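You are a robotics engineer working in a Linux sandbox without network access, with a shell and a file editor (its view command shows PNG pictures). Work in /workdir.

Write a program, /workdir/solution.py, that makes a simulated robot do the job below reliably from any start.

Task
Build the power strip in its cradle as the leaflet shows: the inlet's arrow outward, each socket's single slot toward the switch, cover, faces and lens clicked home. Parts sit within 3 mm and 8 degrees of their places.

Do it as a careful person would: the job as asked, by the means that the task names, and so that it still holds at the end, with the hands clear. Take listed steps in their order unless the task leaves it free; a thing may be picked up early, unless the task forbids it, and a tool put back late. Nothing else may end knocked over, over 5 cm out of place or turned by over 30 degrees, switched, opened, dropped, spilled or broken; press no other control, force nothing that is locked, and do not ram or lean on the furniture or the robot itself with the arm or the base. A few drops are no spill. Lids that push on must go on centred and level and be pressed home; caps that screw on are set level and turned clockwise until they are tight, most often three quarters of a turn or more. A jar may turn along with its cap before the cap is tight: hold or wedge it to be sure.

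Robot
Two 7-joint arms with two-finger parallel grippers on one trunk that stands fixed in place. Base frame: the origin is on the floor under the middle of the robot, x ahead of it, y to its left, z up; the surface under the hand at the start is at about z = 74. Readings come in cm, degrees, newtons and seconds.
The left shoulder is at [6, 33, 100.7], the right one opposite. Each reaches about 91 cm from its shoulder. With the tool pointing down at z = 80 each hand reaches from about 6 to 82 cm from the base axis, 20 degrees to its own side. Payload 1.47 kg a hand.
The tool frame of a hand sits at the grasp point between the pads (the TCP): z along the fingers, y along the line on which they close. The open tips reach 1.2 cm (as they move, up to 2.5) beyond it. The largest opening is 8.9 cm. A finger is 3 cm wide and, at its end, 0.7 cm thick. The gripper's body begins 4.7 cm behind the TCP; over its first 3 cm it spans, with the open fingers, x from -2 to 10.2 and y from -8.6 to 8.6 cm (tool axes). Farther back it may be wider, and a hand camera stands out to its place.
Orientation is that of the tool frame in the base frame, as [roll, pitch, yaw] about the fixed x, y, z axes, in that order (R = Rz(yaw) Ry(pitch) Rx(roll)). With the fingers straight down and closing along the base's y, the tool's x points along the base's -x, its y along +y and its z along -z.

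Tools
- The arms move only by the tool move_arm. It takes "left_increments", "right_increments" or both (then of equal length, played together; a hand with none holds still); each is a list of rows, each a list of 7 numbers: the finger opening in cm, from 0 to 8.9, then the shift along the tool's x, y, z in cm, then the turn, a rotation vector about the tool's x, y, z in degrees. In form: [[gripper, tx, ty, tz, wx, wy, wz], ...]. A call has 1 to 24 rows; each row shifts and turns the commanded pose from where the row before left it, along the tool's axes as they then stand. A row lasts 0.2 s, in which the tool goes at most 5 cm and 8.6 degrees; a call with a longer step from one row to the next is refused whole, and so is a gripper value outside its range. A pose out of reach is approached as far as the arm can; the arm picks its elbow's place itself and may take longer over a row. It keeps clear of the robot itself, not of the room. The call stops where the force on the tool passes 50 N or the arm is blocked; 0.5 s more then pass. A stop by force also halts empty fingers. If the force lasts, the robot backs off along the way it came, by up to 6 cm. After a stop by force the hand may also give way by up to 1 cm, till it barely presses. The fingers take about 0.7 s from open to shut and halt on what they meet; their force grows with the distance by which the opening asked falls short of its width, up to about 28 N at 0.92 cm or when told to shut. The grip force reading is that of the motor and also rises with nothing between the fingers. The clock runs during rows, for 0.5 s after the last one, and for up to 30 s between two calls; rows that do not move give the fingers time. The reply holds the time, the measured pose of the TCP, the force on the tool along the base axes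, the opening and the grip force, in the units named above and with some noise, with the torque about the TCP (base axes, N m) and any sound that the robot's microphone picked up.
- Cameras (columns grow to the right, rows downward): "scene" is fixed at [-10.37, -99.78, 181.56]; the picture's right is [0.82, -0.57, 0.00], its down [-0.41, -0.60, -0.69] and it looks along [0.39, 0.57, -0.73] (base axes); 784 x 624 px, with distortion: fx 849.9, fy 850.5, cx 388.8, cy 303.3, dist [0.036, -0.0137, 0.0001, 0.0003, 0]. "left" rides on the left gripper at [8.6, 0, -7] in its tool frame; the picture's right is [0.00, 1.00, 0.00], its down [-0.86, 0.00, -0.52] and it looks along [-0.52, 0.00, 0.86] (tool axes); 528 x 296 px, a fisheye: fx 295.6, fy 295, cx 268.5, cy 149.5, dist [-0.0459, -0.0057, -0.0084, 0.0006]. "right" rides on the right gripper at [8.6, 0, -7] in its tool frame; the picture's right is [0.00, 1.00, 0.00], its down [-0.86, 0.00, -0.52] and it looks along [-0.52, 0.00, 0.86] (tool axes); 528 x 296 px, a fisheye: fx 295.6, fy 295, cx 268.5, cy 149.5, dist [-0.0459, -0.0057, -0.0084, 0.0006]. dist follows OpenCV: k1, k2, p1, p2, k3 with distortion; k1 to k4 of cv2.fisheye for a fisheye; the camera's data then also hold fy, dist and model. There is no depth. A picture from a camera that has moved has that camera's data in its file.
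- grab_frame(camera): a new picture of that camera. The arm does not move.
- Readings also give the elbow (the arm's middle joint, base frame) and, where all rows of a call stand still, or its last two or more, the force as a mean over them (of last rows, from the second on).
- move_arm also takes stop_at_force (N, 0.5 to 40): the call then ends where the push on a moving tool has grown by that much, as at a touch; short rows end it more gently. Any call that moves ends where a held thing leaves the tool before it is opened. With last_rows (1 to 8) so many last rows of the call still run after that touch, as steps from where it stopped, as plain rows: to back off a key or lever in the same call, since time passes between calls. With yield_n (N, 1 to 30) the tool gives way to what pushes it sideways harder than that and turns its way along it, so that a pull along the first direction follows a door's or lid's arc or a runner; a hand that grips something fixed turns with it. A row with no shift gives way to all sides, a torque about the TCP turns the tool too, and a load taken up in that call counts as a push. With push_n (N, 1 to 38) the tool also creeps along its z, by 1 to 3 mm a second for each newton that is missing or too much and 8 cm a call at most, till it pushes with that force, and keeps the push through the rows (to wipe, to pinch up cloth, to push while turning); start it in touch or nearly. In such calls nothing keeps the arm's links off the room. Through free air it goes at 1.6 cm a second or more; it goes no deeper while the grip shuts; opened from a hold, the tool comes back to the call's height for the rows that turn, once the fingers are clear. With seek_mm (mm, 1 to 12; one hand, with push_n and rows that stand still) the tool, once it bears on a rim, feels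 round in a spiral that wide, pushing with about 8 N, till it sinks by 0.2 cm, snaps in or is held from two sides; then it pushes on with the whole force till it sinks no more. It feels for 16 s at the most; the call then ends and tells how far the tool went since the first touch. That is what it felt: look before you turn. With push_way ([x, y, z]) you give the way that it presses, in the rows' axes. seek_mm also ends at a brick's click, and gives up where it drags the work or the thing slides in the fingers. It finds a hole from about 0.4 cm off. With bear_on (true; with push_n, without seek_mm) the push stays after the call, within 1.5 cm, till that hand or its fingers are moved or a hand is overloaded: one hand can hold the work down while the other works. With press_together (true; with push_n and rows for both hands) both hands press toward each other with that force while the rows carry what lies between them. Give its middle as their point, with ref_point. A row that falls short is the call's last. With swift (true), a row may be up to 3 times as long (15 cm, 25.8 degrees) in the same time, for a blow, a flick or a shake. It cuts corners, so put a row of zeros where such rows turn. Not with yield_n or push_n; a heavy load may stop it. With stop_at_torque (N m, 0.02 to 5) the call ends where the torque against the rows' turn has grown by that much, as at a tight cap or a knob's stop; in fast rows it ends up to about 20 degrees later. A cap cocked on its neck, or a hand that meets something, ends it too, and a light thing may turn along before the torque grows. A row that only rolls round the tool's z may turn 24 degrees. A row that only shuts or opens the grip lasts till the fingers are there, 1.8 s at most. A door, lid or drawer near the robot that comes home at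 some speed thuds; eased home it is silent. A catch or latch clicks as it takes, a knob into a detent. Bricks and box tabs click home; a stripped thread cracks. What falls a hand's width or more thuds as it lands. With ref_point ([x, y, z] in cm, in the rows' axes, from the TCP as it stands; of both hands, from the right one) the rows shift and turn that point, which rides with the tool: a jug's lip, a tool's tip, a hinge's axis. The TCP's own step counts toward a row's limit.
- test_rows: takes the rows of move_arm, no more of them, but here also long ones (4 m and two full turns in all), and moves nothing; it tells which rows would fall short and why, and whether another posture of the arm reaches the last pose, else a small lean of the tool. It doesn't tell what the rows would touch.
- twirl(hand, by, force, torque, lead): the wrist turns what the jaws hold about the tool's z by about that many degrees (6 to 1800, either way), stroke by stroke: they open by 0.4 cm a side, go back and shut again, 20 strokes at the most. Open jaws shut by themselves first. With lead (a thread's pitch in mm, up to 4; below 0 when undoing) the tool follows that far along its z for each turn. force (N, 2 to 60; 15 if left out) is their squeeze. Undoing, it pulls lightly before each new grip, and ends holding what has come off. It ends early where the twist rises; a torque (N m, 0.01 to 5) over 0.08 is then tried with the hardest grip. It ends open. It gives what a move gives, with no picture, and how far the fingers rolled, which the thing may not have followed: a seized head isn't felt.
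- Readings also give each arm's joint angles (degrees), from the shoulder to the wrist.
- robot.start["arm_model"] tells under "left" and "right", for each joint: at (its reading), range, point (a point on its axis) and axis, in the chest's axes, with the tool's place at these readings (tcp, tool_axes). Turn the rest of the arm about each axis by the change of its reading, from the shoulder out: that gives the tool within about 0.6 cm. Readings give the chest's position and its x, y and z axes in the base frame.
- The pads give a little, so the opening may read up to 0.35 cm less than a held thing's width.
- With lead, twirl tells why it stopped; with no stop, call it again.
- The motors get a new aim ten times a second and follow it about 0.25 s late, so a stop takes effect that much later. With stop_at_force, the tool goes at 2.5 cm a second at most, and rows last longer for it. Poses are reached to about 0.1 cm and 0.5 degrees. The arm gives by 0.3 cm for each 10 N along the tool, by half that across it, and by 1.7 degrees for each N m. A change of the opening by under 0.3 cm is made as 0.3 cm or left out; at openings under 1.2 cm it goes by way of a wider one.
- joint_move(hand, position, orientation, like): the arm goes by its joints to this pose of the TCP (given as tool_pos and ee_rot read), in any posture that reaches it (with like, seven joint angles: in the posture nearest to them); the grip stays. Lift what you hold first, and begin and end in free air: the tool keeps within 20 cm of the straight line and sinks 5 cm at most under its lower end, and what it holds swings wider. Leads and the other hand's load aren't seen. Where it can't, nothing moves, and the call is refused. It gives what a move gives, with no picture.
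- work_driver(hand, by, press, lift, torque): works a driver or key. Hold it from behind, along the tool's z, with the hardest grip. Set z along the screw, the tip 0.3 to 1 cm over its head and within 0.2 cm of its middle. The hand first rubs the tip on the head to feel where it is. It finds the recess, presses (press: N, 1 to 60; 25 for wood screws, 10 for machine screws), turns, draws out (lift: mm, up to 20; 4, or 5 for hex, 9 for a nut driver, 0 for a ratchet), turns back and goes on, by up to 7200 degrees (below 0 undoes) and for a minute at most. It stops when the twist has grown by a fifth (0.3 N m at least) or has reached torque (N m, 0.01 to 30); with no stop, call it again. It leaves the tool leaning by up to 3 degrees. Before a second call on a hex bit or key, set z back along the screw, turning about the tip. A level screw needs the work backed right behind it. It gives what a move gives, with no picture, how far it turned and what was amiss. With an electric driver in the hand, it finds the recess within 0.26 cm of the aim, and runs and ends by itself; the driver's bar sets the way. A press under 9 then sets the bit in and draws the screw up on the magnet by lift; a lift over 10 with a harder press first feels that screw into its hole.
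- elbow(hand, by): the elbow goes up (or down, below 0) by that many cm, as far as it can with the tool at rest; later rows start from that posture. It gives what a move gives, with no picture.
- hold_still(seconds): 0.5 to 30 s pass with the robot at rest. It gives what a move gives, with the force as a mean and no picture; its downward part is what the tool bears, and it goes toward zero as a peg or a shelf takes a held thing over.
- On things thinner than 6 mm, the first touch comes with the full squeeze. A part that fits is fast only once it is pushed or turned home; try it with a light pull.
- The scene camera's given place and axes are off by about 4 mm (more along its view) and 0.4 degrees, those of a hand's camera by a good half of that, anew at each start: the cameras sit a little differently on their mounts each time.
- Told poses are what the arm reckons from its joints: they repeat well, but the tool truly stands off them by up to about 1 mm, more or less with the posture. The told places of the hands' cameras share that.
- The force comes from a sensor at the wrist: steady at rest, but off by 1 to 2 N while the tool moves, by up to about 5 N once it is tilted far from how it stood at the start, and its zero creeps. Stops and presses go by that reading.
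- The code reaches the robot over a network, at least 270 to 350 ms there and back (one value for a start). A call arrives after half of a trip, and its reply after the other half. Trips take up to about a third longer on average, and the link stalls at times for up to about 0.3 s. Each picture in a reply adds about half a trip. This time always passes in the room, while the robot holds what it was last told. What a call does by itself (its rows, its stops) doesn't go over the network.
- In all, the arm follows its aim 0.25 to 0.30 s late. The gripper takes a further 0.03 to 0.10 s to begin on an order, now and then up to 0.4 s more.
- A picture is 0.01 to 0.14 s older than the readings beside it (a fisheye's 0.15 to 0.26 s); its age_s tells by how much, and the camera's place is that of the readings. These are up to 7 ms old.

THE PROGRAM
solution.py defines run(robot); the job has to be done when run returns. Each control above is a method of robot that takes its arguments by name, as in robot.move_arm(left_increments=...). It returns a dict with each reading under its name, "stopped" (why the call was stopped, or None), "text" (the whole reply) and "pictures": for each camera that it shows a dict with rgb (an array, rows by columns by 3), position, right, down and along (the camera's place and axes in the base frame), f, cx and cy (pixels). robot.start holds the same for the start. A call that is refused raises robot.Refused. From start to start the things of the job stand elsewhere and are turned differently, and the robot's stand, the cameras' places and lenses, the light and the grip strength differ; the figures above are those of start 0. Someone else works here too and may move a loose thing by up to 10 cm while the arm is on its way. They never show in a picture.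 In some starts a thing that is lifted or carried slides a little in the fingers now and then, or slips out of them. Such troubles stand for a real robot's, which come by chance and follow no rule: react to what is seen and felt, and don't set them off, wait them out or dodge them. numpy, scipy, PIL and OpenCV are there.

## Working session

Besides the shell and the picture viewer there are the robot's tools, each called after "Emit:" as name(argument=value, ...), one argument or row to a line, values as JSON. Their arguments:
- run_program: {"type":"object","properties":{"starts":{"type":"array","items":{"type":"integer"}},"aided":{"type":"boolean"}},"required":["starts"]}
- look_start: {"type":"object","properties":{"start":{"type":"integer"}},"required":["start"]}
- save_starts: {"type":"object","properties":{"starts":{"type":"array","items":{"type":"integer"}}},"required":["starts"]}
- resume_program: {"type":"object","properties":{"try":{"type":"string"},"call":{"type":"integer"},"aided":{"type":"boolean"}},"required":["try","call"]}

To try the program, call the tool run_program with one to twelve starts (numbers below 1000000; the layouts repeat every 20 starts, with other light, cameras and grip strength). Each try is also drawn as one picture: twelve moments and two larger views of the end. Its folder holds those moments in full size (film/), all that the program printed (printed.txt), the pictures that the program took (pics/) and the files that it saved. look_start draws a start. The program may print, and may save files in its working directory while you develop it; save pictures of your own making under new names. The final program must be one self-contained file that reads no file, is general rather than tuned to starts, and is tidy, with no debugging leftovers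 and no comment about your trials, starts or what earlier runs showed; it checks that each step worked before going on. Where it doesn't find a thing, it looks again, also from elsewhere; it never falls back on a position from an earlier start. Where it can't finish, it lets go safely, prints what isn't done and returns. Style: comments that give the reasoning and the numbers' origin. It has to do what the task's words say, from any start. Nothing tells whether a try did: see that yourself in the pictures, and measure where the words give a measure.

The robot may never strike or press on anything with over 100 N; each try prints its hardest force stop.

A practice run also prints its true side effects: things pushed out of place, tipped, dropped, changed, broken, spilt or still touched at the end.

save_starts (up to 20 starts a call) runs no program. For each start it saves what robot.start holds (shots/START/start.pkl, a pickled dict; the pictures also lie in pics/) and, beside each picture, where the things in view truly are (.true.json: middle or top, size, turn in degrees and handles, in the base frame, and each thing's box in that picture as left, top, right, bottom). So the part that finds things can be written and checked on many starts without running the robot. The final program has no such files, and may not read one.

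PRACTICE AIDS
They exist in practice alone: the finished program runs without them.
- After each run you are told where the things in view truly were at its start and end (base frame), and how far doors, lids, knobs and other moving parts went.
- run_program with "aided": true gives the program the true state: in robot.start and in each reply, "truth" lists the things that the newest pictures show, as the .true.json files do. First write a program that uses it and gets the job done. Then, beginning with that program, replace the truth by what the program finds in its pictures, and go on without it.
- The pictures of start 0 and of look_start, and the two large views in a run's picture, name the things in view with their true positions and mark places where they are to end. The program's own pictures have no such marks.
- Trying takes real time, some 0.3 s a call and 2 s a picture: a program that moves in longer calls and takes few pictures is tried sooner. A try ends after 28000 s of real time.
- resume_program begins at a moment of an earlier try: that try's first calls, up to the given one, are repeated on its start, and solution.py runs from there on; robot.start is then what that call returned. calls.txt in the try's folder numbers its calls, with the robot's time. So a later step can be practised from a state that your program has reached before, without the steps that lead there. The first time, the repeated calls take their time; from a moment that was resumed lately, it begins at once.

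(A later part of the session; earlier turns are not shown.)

```bash
cd /workdir && cat dev/lib.py dev/hook.py | head -220
```

```text
import pickle,json,sys,glob,time
for f in sorted(glob.glob('/workdir/src/*.py')): exec(compile(open(f).read(),f,'exec'))
np.set_printoptions(precision=2,suppress=True,linewidth=200)
NAMES={'lower shell':SHELL,'strip cover':COVER,'contact rail':RAIL,'mains inlet':INLET,'rocker switch':SWITCH,'sleeved resistor':RESISTOR,'contact block':BLOCK,'safety shutter':SHUTTER,'socket face':FACE}
class FakeArm:
    def __init__(s,st,h):
        s.lens=np.zeros(6); s.width=8.9; p=st['pictures'][h]
        T=shift(*st[h+'_tool_pos']); T[:3,:3]=Rotation.from_euler('xyz',st[h+'_ee_rot'],degrees=True).as_matrix()
        C=shift(*p['position']); C[:3,:3]=Rotation.from_matrix(np.array([p['right'],p['down'],p['along']]).T).as_matrix()
        s.mount=inv(T)@C
def draw(v,things,scale=2,gam=.8,label=True):
    im=cv2.resize((255*(v.rgb/255.)**gam).astype(np.uint8),None,fx=scale,fy=scale,interpolation=cv2.INTER_CUBIC)
    for t in things:
        idx,_,uv,n=seen_edges(v,t.kind.shape,inv(v.pose)@t.pose)
        for u in uv: cv2.circle(im,tuple(int(round(a*16)) for a in (u+.5)*scale-.5),8,(255,0,255),-1,cv2.LINE_AA,4)
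        if label and len(uv): cv2.putText(im,t.kind.name.split()[-1][:5],tuple(int(a) for a in uv.min(0)*scale),0,.45,(255,255,0),1)
    return im
def sheet(ims,cols,fn='/tmp/a.png'):
    ims=list(ims)+[ims[0]*0]*(-len(ims)%cols)
    cv2.imwrite(fn,np.vstack([np.hstack(ims[i:i+cols]) for i in range(0,len(ims),cols)])[...,::-1])
PAL=np.zeros((65,3),np.uint8); PAL[[1,2,4,8,16,32,64]]=[(40,80,160),(220,220,220),(60,60,60),(255,0,0),(230,180,0),(0,220,0),(160,0,160)]
def dbg(*a): print(*[round(float(x), 2) if isinstance(x, (float, np.floating)) else x for x in a])
def dbg_view(*a,**k): pass
def dbg_terms(*a): pass
def dbg_things(*a): pass
def dbg_state(*a): pass
def kind_id(k): return k.name if k.part is k else k.part.name if k.stray else '%s %d' % (k.name, k.part.toppled.index(k))
KINDS={kind_id(k): k for p in list(globals().values()) if isinstance(p, Kind) for k in [p] + p.toppled}
class A0: pass
def records(run):
    d=glob.glob('/workdir/runs/%03d_*'%run)[0]; out=[]
    with open(d+'/log.pkl','rb') as f:
        while True:
            try: out.append(pickle.load(f))
            except EOFError: return out
def view_of(r,arm=None):
    if arm is None: arm=A0(); arm.lens=r['lens']
    arm.mount=r['mount']; arm.width=r['width']; arm.hand=r['hand']
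    return View({**r['pic'],'rgb':cv2.imdecode(r['pic']['png'],1)},arm)
def things_of(r):
    out=[]
    for n,p,l,sf in r['things']: t=Thing(KINDS[n],p,sf); t.loose=l; out.append(t)
    return out
class _U(pickle.Unpickler):
    def persistent_load(s,i):
        if i in ('robot','refused'): return None
        if i[:4]=='cls:': return globals()[i[4:]]
        return KINDS[i[5:]]
def rundir(run): return glob.glob('/workdir/runs/%03d_*'%run if isinstance(run,int) else '/workdir/runs/%03d_start%d'%run)[0]
def state(run,k=0):
    fs=sorted(glob.glob(rundir(run)+'/state*.pkl')); j=Job.__new__(Job); j.__dict__.update(_U(open(fs[k],'rb')).load()); j.bench.upset=None; j.trims={}; j.tried=[]; [setattr(t,'might_be',None) for t in j.bench.things]; return j
def records(run):
    out=[]
    with open(rundir(run)+'/log.pkl','rb') as f:
        while True:
            try: out.append(pickle.load(f))
            except EOFError: return out
def dbg_find(*a): pass
def rs(s): return tuple(map(int,s.split(':'))) if ':' in s else int(s)
def dbg_tries(*a): pass


import pickle, time, traceback
np.set_printoptions(precision=2, suppress=True, linewidth=220)
DEV = dict(n=0, t0=time.time(), calls=0, robot=None, log=[])
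_print = print
def print(*a, flush=True):
    with open('log.txt', 'a') as f: _print(*a, file=f)
def dbg(*a):
    print('[%d]' % DEV['calls'], *[round(float(x), 2) if isinstance(x, (float, np.floating)) else x for x in a], flush=True)
def dbg_move(arm, rows, options):
    off = np.r_[(arm.pose - arm.aim)[:3, 3], untwist(arm.pose @ inv(arm.aim))[3:]]
    extra = {k: v for k, v in arm.reply.items() if not k.startswith(('left', 'right', 'chest', 'stopped in')) and k not in ('truth', 'text', 'time_s', 'stopped', 'pictures')}
    print('    .%d' % DEV['calls'], arm.hand[0], len(rows), options or '', arm.pose[:3, 3], 'off', off, 'F', arm.force, 'w', arm.width, 'J', arm.joints[[2, 3, 6]].round(), (arm.reply['stopped'] or '').replace('the force on the tool changed by as much as was asked; the commanded pose now lies on the row\'s line, as far along as the tool got','F'), extra or '', flush=True)
def _draw(view, sets, tag, labels=()):
    k = 2
    im = cv2.resize((255 * (view.rgb / 255.) ** .7).astype(np.uint8), None, fx=k, fy=k, interpolation=cv2.INTER_CUBIC)
    for n, uv in enumerate(sets):
        for u in uv: cv2.circle(im, tuple(int(round(a * 16)) for a in (u + .5) * k - .5), 7, (255, 0, 255) if n == 0 or labels else (0, 255, 0), -1, cv2.LINE_AA, 4)
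        if labels and len(uv): cv2.putText(im, labels[n], tuple(int(a) for a in uv.min(0) * k), 0, .45, (255, 255, 0), 1)
    cv2.imwrite('v%03d_%s.jpg' % (DEV['calls'], tag), im[..., ::-1], [cv2.IMWRITE_JPEG_QUALITY, 88])
def kind_id(k): return k.name if k.part is k else k.part.name if k.stray else '%s %d' % (k.name, k.part.toppled.index(k))
ALL_KINDS = {kind_id(k): k for p in list(globals().values()) if isinstance(p, Kind) for k in [p] + p.toppled}
def _keep(tag, view, things, **more):
    d = {k: v for k, v in view.data.items() if k != 'rgb'}
    d['png'] = cv2.imencode('.png', view.rgb)[1]
    rec = dict(tag=tag, call=DEV['calls'], pic=d, hand=view.arm.hand, lens=view.arm.lens.copy(), mount=view.arm.mount, width=view.arm.width,
               things=[(kind_id(t.kind), t.pose @ (t.kind.lie if t.kind.stray else np.eye(4)), t.loose, t.seen_from) for t in things], truth=DEV.get('truth'), expect=DEV.get('expect'), **more)
    with open('log.pkl', 'ab') as f: pickle.dump(rec, f)
def dbg_view(tag, view, things, **more):
    _draw(view, [seen_edges(view, t.kind.shape, inv(view.pose) @ t.pose)[2] for t in things], tag, [t.kind.name.split()[-1][:5] + kind_id(t.kind)[-1] * (t.kind.part is not t.kind) for t in things])
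    _keep(tag, view, things, **more)
def dbg_terms(tag, view, terms, x):
    _draw(view, [seen_edges(v, s, p(x))[2] for v, s, p in terms], tag)
    job = DEV['job']
    _keep(tag, view, job.bench.things, load=view.arm.load and (kind_id(view.arm.load[0].kind), view.arm.load[1]))
def dbg_find(*a): pass
def dbg_tries(tries, views):
    if len(views) > 1: dbg('IDENTIFY', len(views), ['%s %.0f: %.0f' % (kind_id(t.kind), heading(t.pose), s) for s, t in sorted(tries, key=lambda p: -p[0])[:3]])
def dbg_things(things):
    for t in things: dbg('  thing', t.kind.name, t.middle, heading(t.pose), t.seen_from, t.loose)
class _Robot:
    def __init__(s, r): s._r = r; s.start = r.start; s.Refused = r.Refused
    def __getattr__(s, n):
        f = getattr(s._r, n)
        def g(**k):
            DEV['calls'] += 1
            r = f(**k)
            if 'truth' in r and n == 'grab_frame': DEV['truth'] = r['truth']
            return r
        return g
import io, base64
class _P(pickle.Pickler):
    def persistent_id(s, o):
        if isinstance(o, _Robot): return 'robot'
        if isinstance(o, Kind): return 'kind:' + kind_id(o)
        if o is DEV['robot'].Refused: return 'refused'
        if isinstance(o, type) and o.__module__ == Job.__module__: return 'cls:' + o.__name__
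class _U(pickle.Unpickler):
    def persistent_load(s, i):
        if i == 'robot': return DEV['robot']
        if i[:4] == 'cls:': return globals()[i[4:]]
        if i == 'refused': return DEV['robot'].Refused
        return ALL_KINDS[i[5:]]
def dbg_state(job):
    with open('state%04d.pkl' % DEV['calls'], 'wb') as f: _P(f).dump(job.__dict__)
    dbg('STATE step', job.done, 'time', max(a.reply['time_s'] for a in job.arms))
RESUME = None
_run = run
_init = Job.__init__
def _init2(self, robot):
    DEV['job'] = self; DEV['robot'] = robot
    if RESUME:
        import zlib
        self.__dict__.update(_U(io.BytesIO(zlib.decompress(base64.b64decode(RESUME[1])))).load()); DEV['calls'] = RESUME[0]
    else: _init(self, robot)
Job.__init__ = _init2
def run(robot):
    try: _run(_Robot(robot))
    except Exception: print(traceback.format_exc())
    _print('real', round(time.time() - DEV['t0']), 'cpu', round(time.process_time()), 'steps', DEV['job'].done, [l.strip()[:70] for l in open('log.txt') if 'TROUBLE' in l or 'Not done' in l or 'Error' in l][:0])

# ---- test of righting: lay parts over on purpose before their step
DEV_TOPPLE = ()
_fit = Job.fit_part
def _lay(job, thing, angle):
    k = copy.copy(thing.kind); k.grips = [(angle, k.size[1 - angle // 90 % 2], max(.25, k.size[2] - 2), 0)]
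    E = job.tippings(k)
    for _ in range(4):
        p = job.direct_plan(thing, E) or job.relay_plan(thing, E)
        thing = job.look_closely(p); p = job.pick_plan(thing, Ending(*p[:6]))
        job.pick(p); job.set_down(p.arm, p.goal)
        if p.action == 'tip': return p.goal
        thing = Thing(thing.kind, p.goal); job.bench.things.append(thing)
def _verdict(job, part):
    if DEV.get('expect') is not None:
        E = DEV['expect']; t = min(job.bench.loose(part), key=lambda t: norm(t.middle - E[:3, 3])); P = t.pose @ t.kind.lie
        err = min(norm(untwist(inv(P) @ E @ turn(z=360 * i / part.turns))[3:]) for i in range(part.turns))
        dbg('VERDICT', part.name, kind_id(t.kind), 'RIGHT' if err < 35 else 'WRONG', round(err), [(u['centre'], u['yaw'], u['tilt']) for u in DEV.get('truth') or [] if norm(np.array(u['centre']) - t.middle) < 1.5])
_set = Job.set_down
def _set2(job, arm, goal):
    DEV['expect'] = goal @ arm.load[0].kind.lie; _set(job, arm, goal)
Job.set_down = _set2
def _drop_rail(job, n):
    p = job.plan(RAIL, job.insertions(RAIL, job.strip @ STEPS[1][1])); thing = job.look_closely(p); p = job.pick_plan(thing, Ending(*p[:6])); job.pick(p); arm = p.arm
    for spot in job.free_spots(np.array([42., -20.]), RAIL):
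        goal = shift(*spot) @ turn(z=heading(thing.pose) + n % 5 * 20)
        if job.bench.clear_for(RAIL, goal) and job.hand_room(arm, goal @ p.grasp, 5) > 1: break
    job.travel(arm, goal @ p.grasp); arm.go(between(arm.aim, shift(z=3) @ goal @ p.grasp @ turn(x=15 * (n % 2 * 2 - 1)))); arm.load = None; arm.grip(5); arm.go(between(arm.aim, shift(z=7) @ goal @ p.grasp)); job.last_seen[RAIL] = goal[:3, 3]
def _stock(job, part):
    job.resolve_doubts()
    while len(job.bench.all_of(part)) < part.count: job.search(part, job.last_seen[part])
    _verdict(job, part)
def _fit2(job, part, place):
    n = DEV.setdefault('seed', int(abs(job.strip[0, 3]) * 100)) + job.done
    if job.done in DEV_TOPPLE and (part.toppled) and DEV.get('toppled') != job.done:
        DEV['toppled'] = job.done
        try:
            if part is RAIL: _drop_rail(job, n)
            else:
                things = sorted(job.bench.loose(part), key=lambda t: -norm(t.middle[:2] - MIDDLE)); _lay(job, things[0], n % 4 * 90 * (part is not LENS)); _stock(job, part)
                t = [t for t in job.bench.loose(part) if t.kind is not part]
                if t and (n % 3 == 2 or part in (FACE, LENS) and n % 2) and part is not SWITCH: _lay(job, t[0], 180); _stock(job, part)
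                for _ in range(8):
                    if all(t.kind is part for t in job.bench.loose(part)): break
                    p = job.plan(part, []); dbg('PLAN', kind_id(p.thing.kind), p.action, p.arm.hand, p.thing.middle); t = job.look_closely(p); p = t and job.pick_plan(t, Ending(*p[:6]))
                    if p:
                        job.pick(p); job.set_down(p.arm, p.goal)
                        if p.action == 'set down': job.bench.things.append(Thing(t.kind, p.goal))
                    _stock(job, part)
        except Exception:
            print('DEV', traceback.format_exc())
            if job.working.load: job.put_aside(job.working)
    DEV['expect'] = None
    if DEV_NOFIT and job.done > 2: return
    return _fit(job, part, place)
DEV_NOFIT = False
Job.fit_part = _fit2

# ---- simulated slips: open the fingers late in the carry
DEV_DROP = None   # function (seed, step) -> rows before the end, or None
DEV_RECORD = False
_play = Arm.play
_insert = Job.insert
def _insert2(job, plan):
    seed = DEV.setdefault('seed', int(abs(job.strip[0, 3]) * 1000 + abs(job.strip[1, 3]) * 1000))
    DEV['drop'] = None
    if DEV_DROP and DEV.get('dropped') != job.done:
        DEV['drop'] = DEV_DROP(np.random.default_rng([seed, job.done]), job.done, seed); DEV['dropped'] = job.done; DEV['goal'] = plan.goal
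    return _insert(job, plan)
Job.insert = _insert2
def _play2(arm, poses, **options):
    k = DEV.get('drop')
    if k is None or k < 0 or not arm.load or options or norm((poses[-1] @ arm.load[1] - DEV['goal'])[:2, 3]) > .5: return _play(arm, poses, **options)
    DEV['drop'] = None
    if len(poses) > 24: _play(arm, poses[:-12]); poses = poses[-12:]
    steps = [untwist(inv(a) @ b) for a, b in zip([arm.aim] + poses, poses)]
    wide = arm.width + 1.0
    rows = [[float(v) for v in (arm.opening if i < len(steps) - 1 - k else wide, *s)] for i, s in enumerate(steps)]
    arm.read(arm.robot.move_arm(**{arm.hand + '_increments': rows})); arm.aim = arm.pose; arm.opening = wide
```

```bash
cd /workdir && for d in runs/031_* runs/037_*; do echo -n "$(basename $d): "; grep -h "touch inlet\|pressed inlet" $d/log.txt | sed 's/  */ /g; s/\[ /[/g; s/ \]/]/g' | awk '{gsub(/\]/,"",$6); printf "%s %s | ", substr($2,1,1), $6}'; grep -A12 "seated inlet" $d/log.txt | grep "after" | head -1 | sed 's/  */ /g' | cut -c1-80; done
```

```text
031_start40: 031_start41: 031_start42: 031_start43: 031_start44: 031_start46: 031_start47: 031_start48: 031_start49: 031_start50: 031_start51: 031_start52: 037_start0: 037_start1: t 0.02 | p 0.04 | [249] after [ 0. -0.1 -0. -3.24 -0.62 0.02] 0.14 0.77
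037_start10: t 0.48 | p -0. | [335] after [ 0.09 0.13 0.26 4.94 -2.79 -0.78] 0.47 0.77
037_start13: t 0.05 | p 0.01 | [351] after [-0.04 0.1 0.3 3.9 -0.74 -0.43] 0.43 0.72
037_start16: 037_start19: t 0.47 | p 0.47 | t 0.46 | p 0.44 | t 0.01 | p 0. | [282] after [-0.03 0.16 0.2 4.79 0.38 -0.12] 0.37 0.78
037_start2: t 0.5 | p 0.47 | t 0.5 | p 0.52 | t 0.45 | p 0.02 | [321] after [ 0. -0.06 0.02 -2.3 0.32 0.26] 0.11 0.84
037_start3: t 0.03 | p 0.03 | [239] after [-0.03 0.13 0.32 5.25 -0.74 0.38] 0.5 0.7
037_start4: t 0.43 | p -0.01 | [260] after [ 0.07 0.01 -0.01 0.03 -0.89 0.04] 0.07 0.71
037_start5: 037_start6: t 0.03 | p 0.03 | [266] after [-0.04 -0.01 -0.06 -0.08 1.28 -0.02] 0.09 0.81
037_start7: grep: runs/031_start40/log.txt: No such file or directory
grep: runs/031_start40/log.txt: No such file or directory
grep: runs/031_start41/log.txt: No such file or directory
grep: runs/031_start41/log.txt: No such file or directory
grep: runs/031_start42/log.txt: No such file or directory
grep: runs/031_start42/log.txt: No such file or directory
grep: runs/031_start43/log.txt: No such file or directory
grep: runs/031_start43/log.txt: No such file or directory
grep: runs/031_start44/log.txt: No such file or directory
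grep: runs/031_start44/log.txt: No such file or directory
grep: runs/031_start46/log.txt: No such file or directory
grep: runs/031_start46/log.txt: No such file or directory
grep: runs/031_start47/log.txt: No such file or directory
grep: runs/031_start47/log.txt: No such file or directory
grep: runs/031_start48/log.txt: No such file or directory
grep: runs/031_start48/log.txt: No such file or directory
grep: runs/031_start49/log.txt: No such file or directory
grep: runs/031_start49/log.txt: No such file or directory
grep: runs/031_start50/log.txt: No such file or directory
grep: runs/031_start50/log.txt: No such file or directory
grep: runs/031_start51/log.txt: No such file or directory
grep: runs/031_start51/log.txt: No such file or directory
grep: runs/031_start52/log.txt: No such file or directory
grep: runs/031_start52/log.txt: No such file or directory
```

```bash
cd /workdir && cat src/f_bench.py src/g_hands.py
```

```text
# --------------------------------------------------------------------------------------------------
# What is known of the table
# --------------------------------------------------------------------------------------------------

class Bench:
    CELL = 0.5
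    SPOTS = np.dstack(np.meshgrid(np.arange(0, 125, CELL), np.arange(-100, 100, CELL), indexing="ij"))

    def __init__(self, level):
        self.level = level
        self.things = []
        self.bare = np.zeros(self.SPOTS.shape[:2], bool)  # where the table top has been seen
        self.stands = []  # tall things that are not of the kit, as shapes in the base frame
        self.upset = None  # the kind of part that may lie toppled, since one has fallen or gone missing

    def all_of(self, kind):
        return [t for t in self.things if t.kind.part is kind]

    def loose(self, kind):
        return [t for t in self.all_of(kind) if t.loose]

    def fixed(self):
        """The cradle and what has been built into it."""
        return [t for t in self.things if not t.loose]

    def forget(self, things):
        things = list(things)
        self.things = [t for t in self.things if t not in things]

    def note_table(self, view):
        top = TopView(view, self.level)
        uv = top.cast(np.insert(self.SPOTS, 2, self.level, axis=2)).astype(np.float32)
        self.bare |= cv2.remap(top.labels, uv, None, cv2.INTER_NEAREST) == TABLE

    def outline(self):
        """The corners of the table top, as cells of the map."""
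        seen = cv2.morphologyEx(self.bare.astype(np.uint8), cv2.MORPH_OPEN, np.ones((5, 5)))
        if not seen.any():
            raise Trouble("the table was not seen")
        return cv2.convexHull(cv2.findNonZero(seen))[:, 0]

    def over_table(self, thing):
        """A small part may lie half on the table's rim; a long thing found there is the rim itself."""
        row, column = (thing.middle[:2] - self.SPOTS[0, 0]) / self.CELL
        inward = cv2.pointPolygonTest(self.outline(), (column, row), True) * self.CELL
        return inward > (1.0 if thing.kind.long else -1.2)

    def top_view(self, view):
        columns, rows = self.outline().T
        return TopView(view, self.level, self.SPOTS[rows, columns])

    def note_all(self, views):
        """Start from a set of pictures. The table's outline comes first, since it tells what lies on it."""
        for view in views:
            self.note_table(view)
        for view in views:
            self.note(view)
        self.mark_stands()

    def note(self, view, afresh=None):
        """Bring the list of things up to date with a picture; afresh is one to be found anew in it."""
        self.note_table(view)
        top = self.top_view(view)
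        doubted = []
        for thing in sorted(self.things, key=lambda t: t.loose):
            distance, long = norm(thing.middle - top.eye), thing.kind.long
            if thing.loose and top.covers(thing):
                match = top.match(thing)
                if match.in_view > (0.3 if long else 0.9) and match.table > 0.45:
                    self.things.remove(thing)
                    dbg("gone", thing.kind.name, thing.middle, match[:-1])  #D
                    continue
                if not long and match.in_view > 0.99 and distance < (9 if thing is afresh else 0.75) * thing.seen_from:
                    self.things.remove(thing)
                    doubted.append(thing)
                    continue
            top.take(thing)
        self.look_on_rest(top)
        # Long things take long to look for, so that is done only while one is missing.
        kinds = [k for k in (CRADLE, SHELL, COVER, RAIL) if len(self.all_of(k)) < k.count]
        kinds += [RACK] * (RAIL in kinds and not self.all_of(REST))
        for thing in top.find(kinds + list(SMALL_KINDS) + (self.upset.toppled if self.upset else [])):
            self.add(thing, top)
        for old in doubted:
            new = min(self.things, key=lambda t: norm(t.middle - old.middle), default=None)
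            if new is None or norm(new.middle - old.middle) > 2:
                self.things.append(old)
            elif new.kind is old.kind and norm(new.middle - old.middle) < 0.6:
                new.might_be = old.might_be
        dbg_view("note", view, self.things)  #D

    def look_on_rest(self, top):
        """For rails in the rest's two slots, where they begin, and where one that slips may drop back."""
        for rest, T in itertools.product(self.all_of(REST), ON_REST):
            rail = Thing(RAIL, rest.pose @ T, norm(rest.middle - top.eye))
            if len(self.all_of(RAIL)) < RAIL.count and top.covers(rail):
                rail = fit_thing(rail, top.view)
                match = top.match(rail)
                if (match.in_view > 0.7 and match.table < 0.2 and shows(top.view, rail)
                        and all(norm(rail.middle - t.middle) > 3 for t in self.all_of(RAIL))):
                    self.things.append(rail)
                    top.take(rail)

    def add(self, thing, top):
        """Enter a find. Pieces of a long thing, or its shadow, may pass for a small part that cuts into it."""
        clash = [t for t in self.things if gap(t.kind.shape, t.pose, thing.kind.shape, thing.pose) < -0.15]
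        if thing.kind.long:
            self.forget(t for t in clash if t.kind.small and t.loose)
        elif any(t.kind.long for t in clash):
            return
        if thing.kind is RACK:
            self.things.append(Thing(REST, thing.pose, thing.seen_from))
            self.look_on_rest(top)
        elif self.over_table(thing) and all(norm(thing.middle - t.middle) > 1.2 for t in self.things):
            if self.upset not in (None, CRADLE, RESISTOR) and self.upset.resembles(thing.kind):
                thing.might_be = self.upset
            self.things.append(thing)

    def identify(self, thing, views):
        """Put in a small thing's place what pictures from all round show it to be, if anything."""
        self.things.remove(thing)
        top = self.top_view(views[0])
        for other in self.things:
            top.take(other)
        kinds = [k for k in [*SMALL_KINDS, *thing.might_be.toppled] if k.resembles(thing.might_be)]
        guesses = [Thing(k, top.best_match(k, top.cast(thing.middle)).thing.pose) for k in kinds]
        guesses += [Thing(k, thing.pose) for k in dict.fromkeys(kinds + [thing.kind])]  # a sheen may spoil the colours
        best = sharpened(guesses, [view.behind(self.things) for view in views])
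        for v in views: dbg_view("identify", v, [best])  #D
        if shows(views[0].behind(self.things), best):
            self.things.append(best)

    def mark_stands(self):
        """Any large piece of the table that nothing of the kit accounts for is taken for the leaflet's stand.

        It gets the stand's 35 cm of height, and leans away from the robot by 14 degrees (the stand's is 17).
        """
        unknown = np.zeros(self.bare.shape, np.uint8)
        cv2.fillConvexPoly(unknown, self.outline(), 1)
        unknown[self.bare | grown(self.footprints(), 2)] = 0
        count, number = cv2.connectedComponents(cv2.morphologyEx(unknown, cv2.MORPH_OPEN, np.ones((15, 15))))
        self.stands = []
        for n in range(1, count):
            foot = self.SPOTS[number == n]
            hull = ConvexHull(foot)
            lengths = norm(np.diff(foot[hull.simplices], axis=1)[:, 0], axis=1)
            front = hull.equations[np.argmax(-lengths * hull.equations[:, 0])]
            foot = foot[hull.vertices]
            depth = -(foot @ front[:2] + front[2])
            crest = foot - np.maximum(35 * np.tan(np.radians(14)) - depth, 0)[:, None] * front[:2]
            solid = np.vstack([np.insert(foot, 2, self.level, axis=1), np.insert(crest, 2, self.level + 35, axis=1)])
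            self.stands.append(Shape([solid], step=1.0))
            dbg("stand", foot.tolist(), front)  #D

    def cells(self, points):
        return ((points[..., :2] - self.SPOTS[0, 0]) / self.CELL).round().astype(np.int32)

    def at(self, chart, points):
        """The values of a map under the points; those beyond it get its border's."""
        return chart[tuple(np.clip(self.cells(points), 0, np.array(chart.shape) - 1).T)]

    def footprints(self):
        covered = np.zeros(self.bare.shape, np.uint8)
        for thing in self.things:
            foot = self.cells(apply(thing.pose, np.vstack(thing.kind.shape.solids)))
            cv2.fillConvexPoly(covered, cv2.convexHull(foot[:, ::-1].copy()), 1)
        return covered > 0

    def table(self):
        """The map of bare table, without the specks in it."""
        return cv2.morphologyEx(self.bare.astype(np.uint8), cv2.MORPH_CLOSE, np.ones((3, 3)))

    def spaces(self):
        """The map of how far the nearest thing is, or the table's edge."""
        return cv2.distanceTransform(self.table() * ~self.footprints(), cv2.DIST_L2, 3) * self.CELL

    def clear_for(self, kind, pose, but=None):
        """Whether such a thing would lie wholly on bare table there, 2 cm from all else."""
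        return self.at(self.table(), apply(pose, kind.shape.points)).all() and self.room(kind.shape, pose, [but]) >= 2.0

    def room_to_stands(self, shape, pose):
        return min([2.0] + [gap(stand, np.eye(4), shape, pose) for stand in self.stands])

    def room(self, shape, pose, skip=()):
        """How far a shape at that pose is from the nearest thing, up to 2 cm."""
        points = apply(pose, shape.points)
        low = points[points[:, 2] < self.level + 8]  # nothing of the kit stands higher
        near = [t for t in self.things if t not in skip
                and norm(low - t.middle, axis=1).min(initial=99) < 0.75 * t.kind.length + 2]
        return min([self.room_to_stands(shape, pose)] + [gap(t.kind.shape, t.pose, shape, pose) for t in near])


# --------------------------------------------------------------------------------------------------
# Moving the hands about over the table, and taking stock of it
# --------------------------------------------------------------------------------------------------

TOUCH = 6.0  # newtons; the force reading is off by up to 2 while the tool moves
CLEAR = 7.0  # travelling height of the lowest point; the switch in the strip stands 5.5 cm high
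DOWN = 31.0  # the lean at which a hand's camera looks straight down


class Hands:
    def __init__(self, robot):
        self.arms = [Arm(robot, "right"), Arm(robot, "left")]
        self.bench = Bench(74.0)  # the task's rough height, until a touch has measured it
        self.working = None  # the arm that is over the table; the other one waits at its side
        self.last_seen = {}  # for each kind of part, where to look first if one goes missing

    def bodies(self, arm, T):
        """The hand and what it holds, as (shape, pose), with the tool at T."""
        load = [(arm.load[0].kind.shape, T @ arm.load[1])] if arm.load else []
        return [(hand_shape(round(arm.opening if not load else arm.width, 1)), T)] + load

    def raised(self, arm, T, height=CLEAR):
        lowest = min(apply(pose, shape.points)[:, 2].min() for shape, pose in self.bodies(arm, T))
        return shift(z=max(0.0, self.bench.level + height - lowest)) @ T

    def route(self, arm, start, end):
        """A way between two raised poses, or None.

        At either end the hand may move off to one side, and comes upright if it goes far. That gets it
        round the leaflet and the arm's own limits, and keeps a load over bare table rather than over the
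        open strip and the other parts.
        """

        def room(T):
            return min(self.bench.room_to_stands(*body) for body in self.bodies(arm, T))

        def exits(T):
            steps = [apply(turn(z=way), (by, 0, 0)) for by in (7, 12, 20, 30) for way in range(0, 360, 45)]
            aside = [tool_pose(T[:3, 3] + d, heading(T), lean_of(T) * (norm(d) < 15)) for d in steps]
            return [T] + [self.raised(arm, pose) for pose in aside]

        @functools.lru_cache(None)
        def leg(i, j):
            """The poses from one stop to another, or None if the hand cannot go that way."""
            if i == j:
                return []
            if not all(arm.kinematics.reaches(stops[k]) for k in (i, j) if k not in (0, last)):
                return None
            path = arm.course(stops[i], stops[j])
            free = all(room(T) > need for T in path) and all(arm.kinematics.reaches(T, 0.3) for T in path[1::2])
            return path if free else None

        @functools.lru_cache(None)
        def cost(i, j):
            line = np.linspace(stops[i][:2, 3], stops[j][:2, 3], 25)
            crowded = np.clip(2 - self.bench.at(spaces, line) / 3, 0, 1).mean()  # within 3 to 6 cm of something
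            return (2 + norm(line[-1] - line[0]) * (1 + 4 * crowded * bool(arm.load))) * (i != j)

        need, spaces = min(1.5, room(start) - 0.15, room(end) - 0.15), self.bench.spaces()
        stops = exits(start) + exits(end)
        last = len(stops) // 2
        ways = [((0, i), (i, j), (j, last)) for i in range(last) for j in range(last, 2 * last)]
        for way in sorted(ways, key=lambda way: sum(cost(*pair) for pair in way)):
            if all(leg(*way[k]) is not None for k in (0, 2, 1)):
                return sum((leg(*pair) for pair in way), [])
            if leg.cache_info().currsize > 250:
                break
        return None

    def travel(self, arm, T):
        """To over T. One arm at a time works over the table, and one that has wound up unwinds at its side first."""
        if self.working not in (None, arm):
            self.park()
        elif arm.wound_up and not arm.load and norm((T - arm.aim)[:2, 3]) > 10:
            with contextlib.suppress(Trouble):
                self.park()
        self.working = arm
        self.cross(arm, T)

    def cross(self, arm, T):
        """Straight up, then across to over T."""
        start = self.raised(arm, arm.aim)
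        if start[2, 3] > arm.aim[2, 3] + 0.3:
            arm.go(between(arm.aim, start, 2.5))
        path = self.route(arm, arm.aim, self.raised(arm, T))
        if path is None:
            raise NoWay(f"there is no free way for the {arm.hand} hand")
        start = arm.aim
        stopped = arm.play(path)
        arm.lift_elbow()
        if stopped:
            arm.go(arm.course(arm.aim, start))
            raise Trouble(f"the {arm.hand} hand was stopped: {stopped}")

    def waiting_pose(self, arm):
        spot = arm.kinematics.shoulder + (27, 17 * arm.side, 0)
        return tool_pose((spot[0], spot[1], self.bench.level + 32), arm.kinematics.azimuth(shift(*spot)) + 180)

    def park(self):
        arm = self.working
        if arm:
            self.cross(arm, self.waiting_pose(arm))
            if arm.wound_up:
                with contextlib.suppress(arm.robot.Refused):
                    arm.swing(self.waiting_pose(arm))
        self.working = None

    def look_from(self, arm, T):
        self.travel(arm, T)
        if arm.aim[2, 3] > T[2, 3] + 0.5 and arm.sink(T, TOUCH) > 0.4:
            raise Trouble("the hand met something on its way down to look")
        return arm.look()

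    def viewpoint(self, arm, point, distance, around, lean):
        """The tool's pose that has the point in the middle of the picture, or None if it cannot be there.

        around is the hand's heading, counted from where its camera is on the shoulder's side.
        """
        T = tool_pose((0, 0, 0), arm.kinematics.azimuth(shift(*point)) + around, lean)
        T = shift(*(point - apply(T @ arm.mount, (0, 0, distance)))) @ T
        free = self.bench.room(hand_shape(OPEN), T) > 1.5
        return T if free and arm.kinematics.reaches(T) and arm.kinematics.reaches(self.raised(arm, T)) else None

    def survey(self):
        """Pictures straight down from 48 cm, where the fingertips pass over anything up to 35 cm high."""
        views = []
        for arm in self.arms:
            arm.opening = OPEN
            arm.rise(max(0.0, self.bench.level + 38 - arm.pose[2, 3]))
        for arm in sorted(self.arms, key=lambda a: -a.side * a.pose[1, 3]):
            arm.swing(shift(z=6) @ self.waiting_pose(arm))
        for arm in self.arms[::-1]:
            # The fingers hide the near third of a picture, so one covers 32 cm along x and 80 along y.
            for x, y in ([(x, 27) for x in (27, 47, 67)] if arm.side > 0 else
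                         [(x, -42) for x in (27, 47, 67)] + [(x, -10) for x in (67, 47, 27)]):
                point = np.array([x, y, self.bench.level])
                around = 180 - arm.kinematics.azimuth(shift(*point))
                T = self.viewpoint(arm, point, 48, around, DOWN if x > 30 else 15)
                if T is not None:
                    views.append(self.look_from(arm, T))
        self.bench.note_all(views)
        return views

    def look_at(self, point, distance, yaws, leans):
        """A picture with the point in its middle, by the nearer hand if it can; None if neither can."""
        arms = sorted(self.arms, key=lambda a: norm(a.kinematics.shoulder - point) - 15 * (a is self.working))
        for arm, lean, yaw in itertools.product(arms, leans, yaws):
            T = self.viewpoint(arm, point, distance, yaw - arm.kinematics.azimuth(shift(*point)), lean)
            if T is not None:
                arm.opening = OPEN
                with contextlib.suppress(NoWay):
                    return self.look_from(arm, T)
        return None

    def resolve_doubts(self):
        """From one side a toppled part may be a plain box, so it is looked at over all four corners.

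        A long one may also seem to lie flat when it leans on something.
        """
        for thing in [t for t in self.bench.things if t.might_be]:
            if thing.kind.long:
                self.bench.things.remove(thing)
                self.look_on_things(thing.kind.part, thing.middle[:2], thing)
            else:
                yaws = sorted((heading(thing.pose) + np.array([45, 135, 225, 315])) % 360)
                views = [self.look_at(thing.middle, 16, [yaw], (-10, 5, 20)) for yaw in yaws]
                if any(views):
                    self.bench.identify(thing, list(filter(None, views)))
            thing.might_be, thing.seen_from = None, 0.0  # if out of reach, it is taken for what it seems

    def look_on_table(self, kind, spot):
        view = self.look_at(np.append(spot, self.bench.level), 30 + 8 * kind.long,
                            (180, 150, 210, 120, 240, 60, 300), (DOWN, 0, 55))
        if view:
            self.bench.note(view)
            self.resolve_doubts()

    def look_on_things(self, part, spot, seeming=None):
        """For a part that has fallen on the strip or leans on something: from above and from all round."""
        point, far = np.append(spot, self.bench.level), 10 * part.long
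        views = [self.look_at(point + (0, 0, 2), 26 + far, [yaw], (DOWN, 15)) for yaw in (180, 90)]
        views += [self.look_at(point + (0, 0, 2), 20 + far, [yaw], (5, 20)) for yaw in (45, 135, 225, 315)]
        views = list(filter(None, views))
        for v in views: dbg_view("stray", v, self.bench.things, kind=part.name, where=point)  #D
        # Pieces of a long part may have passed for small ones of its colour.
        unsure = [t for k in SMALL_KINDS if part.long and k.telltale & part.telltale for t in self.bench.loose(k)]
        found = len(views) > 2 and find_stray(part, views, point, [t for t in self.bench.things if t not in unsure])
        if found and self.bench.over_table(found):
            self.bench.forget(t for t in unsure if gap(t.kind.shape, t.pose, found.kind.shape, found.pose) < 0.5)
            self.bench.things.append(found)
        elif seeming:
            self.bench.things.append(seeming)
        if found: dbg_view("found", views[-1], [found])  #D

    def search(self, kind, near):
        """Look for one more thing of the kind: round a place, then in ever wider rings, then along the strip."""
        known, self.bench.upset, near = len(self.bench.all_of(kind)), kind, near[:2]
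        grid = sorted(itertools.product((32, 50, 68, 82), range(-70, 71, 20)), key=lambda spot: norm(spot - near))
        looks = [(self.look_on_table, spot) for spot in [near, near - (8, 0), near + (8, 0), *grid]]
        for cradle in self.bench.all_of(CRADLE):
            looks.insert(3 if kind.long else 7, (self.look_on_things, near))  # small parts bounce farther
            looks += [(self.look_on_things, apply(cradle.pose, (x, 0, 0))[:2]) for x in (-9, 9)]
        for look, spot in looks:
            look(kind, spot)
            if len(self.bench.all_of(kind)) > known:
                return
        raise Trouble(f"no {kind.name} was found")

    def touch_level(self, arm, cradle):
        """The table's height, from a touch of the shut fingertips on the cradle's plate."""
        spot = apply(cradle.pose, (-6, 0, PLATE + tip_reach(0)))
        T = tool_pose(spot, arm.kinematics.azimuth(shift(*spot)) + 180)
        arm.opening = 0.0
        self.travel(arm, T)
        arm.sink(shift(z=1.0) @ T, TOUCH)
        high = arm.sink(T, 3.0, beyond=1.0, step=0.1)
        dbg("level", arm.hand, high, arm.force)  #D
        arm.rise(3.0)
        arm.opening = OPEN
        if abs(high) > 0.8:
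            raise Trouble("the cradle's plate was not felt")
        return self.bench.level + high

    def calibrate(self, arm, cradle, views):
        """Find how the camera truly sits on the hand, from the cradle seen from several sides and heights."""
        views = [v for v in views if v.arm is arm]
        for end, rounds in ((-14, (90, 180, 270)), (14, (240, 120))):
            for around in rounds:
                T = self.viewpoint(arm, apply(cradle.pose, (end, 0, PLATE)), 15.5, around, 0)
                if T is not None:
                    with contextlib.suppress(NoWay):
                        views.append(self.look_from(arm, T))

        def placed(x):
            return cradle.moved([x[6], x[7], 0, 0, 0, x[8]])

        terms = [(v, CRADLE.shape, lambda x, told=v.told: inv(told @ twist(x[:6])) @ placed(x)) for v in views]
        x, fit = fit_edges(terms, [0.3] * 6 + [0.5, 0.5, 1.0])  # the task puts the mounting within 3 mm, 0.3 degrees
        arm.lens, cradle.pose = x[:6], placed(x)
        dbg("calibrated", arm.hand, x, fit, len(views), cradle.pose[:3, 3], heading(cradle.pose))  #D
        for v in views: dbg_view("cal", v, [cradle])  #D

    def take_stock(self):
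        """Find everything, then measure the table's height and the cameras, and go over the pictures again."""
        views = self.survey()
        if not self.bench.all_of(CRADLE):
            self.search(CRADLE, np.array([50.0, 0.0]))
        cradle = self.bench.all_of(CRADLE)[0]
        level = self.touch_level(self.arms[0], cradle)
        cradle.pose = shift(z=level - self.bench.level) @ cradle.pose
        for arm in self.arms[::-1]:
            self.calibrate(arm, cradle, views)
        self.bench = Bench(level)
        self.bench.things.append(cradle)
        self.bench.note_all(views)
        dbg_things(self.bench.things)  #D
        return cradle
```

```bash
cd /workdir && cat src/h_plan.py
```

```text
# --------------------------------------------------------------------------------------------------
# Choosing a hand and a grasp
# --------------------------------------------------------------------------------------------------

# A way to end a move: with this grasp (the tool's pose in the part's frame) the part can be brought to goal.
Ending = collections.namedtuple("Ending", "cost arm grasp width goal action")
Plan = collections.namedtuple("Plan", Ending._fields + ("thing", "opening"))
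RELEASE = 0.7  # how much the fingers open to let go
STEEP = 63.0  # the most that the hand can lean with its tips on the table and its body clear of it
MIDDLE = np.array([45.0, 0.0])  # between the shoulders, where both hands reach well


def grasp_pose(kind, grip, flip, lean):
    """The tool's pose in the part's frame, with the part in the middle of the piece of pad that reaches it."""
    angle, width, height, along = grip
    side, tilt = (1 if lean >= 0 else -1), np.radians(max(abs(lean), 0.01))
    half = min(kind.shape.high[2] - height, 2.5) / 2
    middle = (min(half / np.tan(tilt), 3 / np.cos(tilt) - half * np.tan(tilt)) - half * np.tan(tilt)) / 2
    return (shift(along) @ turn(z=angle + flip) @ shift(side * middle, 0, height) @ turn(y=180 + lean)
            @ shift(1.5 * side, 0, -tip_reach(width)))


def lowest(shape, pose):
    return apply(pose, np.vstack(shape.solids))[:, 2].min()


class Planner(Hands):
    def __init__(self, robot):
        super().__init__(robot)
        self.tried = []  # the plans begun in the present step

    def shunned(self, alike):
        """The cost of trying yet again what has been tried twice."""
        return 2.0 * max(0, sum(map(alike, self.tried)) - 1)

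    def shunned_grasp(self, arm, grasp):
        return self.shunned(lambda old: old.arm is arm and np.allclose(old.grasp, grasp))

    def shunned_place(self, thing):
        return self.shunned(lambda old: norm(old.thing.middle - thing.middle) < 2)

    def perched(self, thing):
        """Whether it lies or leans on another thing; the lowest of those is the cradle's plate."""
        return thing.kind.stray or thing.pose[2, 3] > self.bench.level + 0.6

    def hand_room(self, arm, T, opening, thing=None):
        """The room round the hand at T and on its way down to there; below zero if it cannot be there."""
        shape, reaches = hand_shape(round(opening, 1)), arm.kinematics.reaches
        if lowest(shape, T) < self.bench.level - 0.1 or not (reaches(T) and reaches(shift(z=CLEAR) @ T)):
            return -1.0
        return self.bench.room(shape, T, [thing])

    def free_spots(self, near, kind):
        """Places on bare table, 4 cm apart, the nearest first."""
        spots = Bench.SPOTS[::8, ::8][self.bench.spaces()[::8, ::8] > 3.5 + kind.long]
        return np.insert(spots[np.argsort(norm(spots - near[:2], axis=1))], 2, self.bench.level, axis=1)

    def insertions(self, kind, target):
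        """The endings that put the part in its place."""
        found, leans = [], (0, 8, -8, 16, -16)
        for lean, arm, (n, grip), flip in itertools.product(leans, self.arms, enumerate(kind.grips), (0, 180)):
            grasp = grasp_pose(kind, grip, flip, lean)
            goals = [target @ turn(z=360 * i / kind.turns) for i in range(kind.turns)]
            goals = [g for g in goals if self.hand_room(arm, g @ grasp, grip[1] + RELEASE) > 0.03]
            if goals:
                # The more the camera faces away from the shoulder, the freer the wrist.
                goal = max(goals, key=lambda g: abs(wrap(heading(g @ grasp) - arm.kinematics.azimuth(g))))
                cost = 0.2 * abs(lean) + 0.3 * n * (kind is not LENS) + 0.5 * (arm is not self.working)
                found.append(Ending(cost + self.shunned_grasp(arm, grasp), arm, grasp, grip[1], goal, "insert"))
        return found

    def tippings(self, kind):
        """The endings that turn a toppled part by a quarter toward its feet.

        It is taken with the hand leaning back, and set down with the hand leaning steeply forward. The
        pad's lower corner is put 0.25 cm short of the side that comes down, so that it stays off the
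        table. A pad leaning back far would miss a small part, which therefore falls the last 14 degrees.
        """
        found = []
        for arm, (angle, width, height, _) in itertools.product(self.arms, kind.grips):
            length = kind.size[angle // 90 % 2]
            lean = -25 if length > 2.5 else -13
            corner = shift(length / 2 - 0.25, 0, min(height, 0.4) + 3 * np.sin(np.radians(-lean)))
            grasp = turn(z=angle) @ corner @ turn(y=180 + lean) @ shift(1.5, 0, -tip_reach(width))
            for spot, around in itertools.product(self.free_spots(MIDDLE, kind)[:80], (90, 270, 120, 240)):
                goal = tool_pose((0, 0, 0), arm.kinematics.azimuth(shift(*spot)) + around, STEEP) @ inv(grasp)
                goal = shift(*spot - (*apply(goal, kind.middle)[:2], lowest(kind.shape, goal))) @ goal
                if self.hand_room(arm, goal @ grasp, width + RELEASE) > 1.0 and self.bench.clear_for(kind, goal):
                    found.append(Ending(0.0, arm, grasp, width, goal, "tip"))
                    break
        return found

    def taker(self, giver, kind, insertions):
        """How the other hand can take the part out of the giver's fingers from above, or None.

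        An upright rail goes straight to its place; anything else is set down, to be looked at anew.
        """
        rolled = Thing(kind.part, giver.goal @ kind.lie).as_tilted()
        arm, kind = next(arm for arm in self.arms if arm is not giver.arm), rolled.kind
        endings = sorted((e for e in insertions if e.arm is arm), key=lambda e: e.cost) if kind is RAIL else [
            Ending(0.0, arm, grasp_pose(kind, grip, flip, 0), grip[1], None, "set down")
            for grip in kind.grips + kind.spare_grips for flip in (0, 180)]
        for ending, i in itertools.product(endings, range(kind.turns)):
            thing, opening = Thing(kind, rolled.pose @ turn(z=180 * i)), ending.width + 1.8
            T = thing.pose @ ending.grasp
            if (self.hand_room(arm, T, opening) > 1.0
                    and gap(hand_shape(opening), T, hand_shape(giver.width), giver.goal @ giver.grasp) > 1.0):
                return Plan(*ending, thing, opening)
        return None

    def handovers(self, kind, insertions):
        """The endings for a long toppled part: no hand can both get it off the table and stand it up.

        One hand takes it 7.5 cm from its middle and rolls over by a quarter turn, with the wrist out to
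        its own side, high enough for the hand's 8.6 cm of half width to clear the strip.
        """
        found, (_, width, height, _) = [], kind.grips[0]
        for arm in self.arms:
            grasp = grasp_pose(kind, (0, width, height, 7.5 * arm.side), 90 + 90 * arm.side, 0)
            for spot in self.free_spots(MIDDLE, kind)[:40]:
                level = tool_pose(spot + (7.5, 0, 16), 180)
                rolled = [level @ turn(x=-arm.side * a) for a in (0, 40, 80, 90)]
                ending = Ending(0.0, arm, grasp, width, rolled[-1] @ inv(grasp), "hand over")
                if (all(self.hand_room(arm, T, OPEN) > 1.5 for T in rolled[:-1])
                        and self.bench.room(kind.shape, ending.goal) > 1.5 and self.taker(ending, kind, insertions)):
                    found.append(ending)
                    break
        return found

    def pick_plan(self, thing, ending):
        """The ending with the way to take the thing up for it, or None."""
        T = thing.pose @ ending.grasp
        for spare, cost in ((1.8, 0.0), (0.9, 1.0)):
            opening = min(ending.width + spare + 3 * abs(T[2, 1]), OPEN)  # a rolled hand comes down askew
            room = self.hand_room(ending.arm, T, opening, thing)
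            if room > 0.1 and self.perched(thing):  # as the fingers shut they reach deeper, and must catch nothing else
                room = min(room, self.hand_room(ending.arm, T, ending.width, thing))
            if room > 0.1:
                return Plan(ending.cost + cost + 4 * max(0.0, 0.6 - room), *ending[1:], thing, opening)
        return None

    def direct_plan(self, thing, endings, limit=np.inf):
        """The cheapest way to carry the thing straight to one of the endings, or None."""
        best = None
        for ending in sorted(endings, key=lambda e: e.cost):
            plan = ending.cost < limit and self.pick_plan(thing, ending)
            if plan and plan.cost < limit:
                best, limit = plan, plan.cost
        return best

    def any_picks(self, thing):
        """The six easiest ways to take the thing up at all.

        In a tight place a small one may be taken askew (it then turns between the pads), by one edge of
        the pads, or by its top.
        """
        kind, picks, small = thing.kind, [], thing.kind.small
        # How far the tips go below its top, and what that costs. The top may be a mere corner, or the shell's catches.
        depths = {2.0: 0, 1.3: 0.6, 0.8: 2.5, 0.5: 4} if kind.stray else {2.0: 0, 1.2 if kind is SHELL else 0.75: 1}
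        ways = [(0.1 * abs(lean) + 0.15 * abs(skew) + 2 * abs(aside) + depths[depth], lean, skew, aside, depth)
                for lean in (0, 10, -10, 20, -20, 30, -30, 40, 50) for skew in (0, 20, -20, 40, -40)[:1 + 4 * small]
                for aside in (0, 1, -1)[:1 + 2 * (small and abs(lean) < 20)] for depth in depths]
        for cost, lean, skew, aside, depth in sorted(ways):
            for arm, grip, flip in itertools.product(self.arms, kind.grips + kind.spare_grips, (0, 180)):
                angle, width, height, along = grip
                height = min(max(0.25, kind.size[2] - depth), height if depth == 2.0 else np.inf)
                grasp = grasp_pose(kind, (angle + skew, width, height, along), flip, lean)
                grasp = shift(*apply(turn(z=angle + skew), (aside, 0, 0))) @ grasp
                width = width * np.cos(np.radians(skew)) + kind.size[angle // 90 % 2] * abs(np.sin(np.radians(skew)))
                edgewise = kind.stray and angle and np.abs(kind.lie[0, :3]).max() < 0.9  # the pads would meet edges
                total = cost + 3 * edgewise + self.shunned_grasp(arm, grasp)
                picks += filter(None, [self.pick_plan(thing, Ending(total, arm, grasp, width, None, "set down"))])
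            if sum(p.cost < cost + 3.5 for p in picks) > 3:
                break
        return sorted(picks, key=lambda p: p.cost)[:6]

    def relay_plan(self, thing, endings=None):
        """A way to set the thing down on a free place (from which it can go on to the endings), or None."""
        kind, picks = thing.kind, self.any_picks(thing)
        for spot in self.free_spots(MIDDLE, kind)[:(120 if endings is None else 40) * bool(picks and endings != [])]:
            for pick, angle in itertools.product(picks, (0, 45, -45, 90, -90, 180)):
                swept = pick.arm.kinematics.azimuth(shift(*spot)) - pick.arm.kinematics.azimuth(thing.pose)
                goal = shift(*spot) @ turn(z=heading(thing.pose) + angle + swept * kind.small)
                if (self.bench.clear_for(kind, goal, thing)
                        and self.hand_room(pick.arm, goal @ pick.grasp, pick.width + RELEASE, thing) > 0.8):
                    was, thing.pose = thing.pose, goal
                    onward = endings is None or self.direct_plan(thing, endings, min(e.cost for e in endings) + 1.3)
                    thing.pose = was
                    if onward:
                        return pick._replace(goal=goal)
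        return None

    def neighbours(self, thing):
        """The loose parts that leave a finger no room beside the thing, the nearest first."""
        gaps = {t: gap(t.kind.shape, t.pose, thing.kind.shape, thing.pose) for t in self.bench.things
                if t.loose and t.kind.grips and t is not thing}
        return sorted((t for t in gaps if gaps[t] < 2.0), key=gaps.get)

    def plan(self, part, insertions):
        """The next move toward getting one part of this kind into its place. Toppled ones come first."""
        things = self.bench.loose(part)
        kind = next((t.kind for t in things if t.kind is not part), part)
        things = [t for t in things if t.kind is kind]
        if kind is part:
            endings = insertions
        elif kind.stray or self.perched(things[0]) and self.shunned_place(things[0]):
            endings = None  # first onto the bare table, in any way
        else:
            endings = self.handovers(kind, insertions) if part.long else self.tippings(kind)
        direct = filter(None, (self.direct_plan(t, endings or []) for t in things))
        relays = filter(None, itertools.chain((self.relay_plan(t, endings) for t in things),
                                              (self.relay_plan(n) for t in things for n in self.neighbours(t))))
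        plan = min(direct, key=lambda p: p.cost + self.shunned_place(p.thing), default=None) or next(relays, None)
        if plan is None:  # perhaps it was seen wrongly: it will be looked for anew
            self.bench.forget(things)
            self.last_seen[part] = things[0].middle
            raise Trouble(f"no hand can get at the {kind.name}")
        self.tried.append(plan)
        return plan
```

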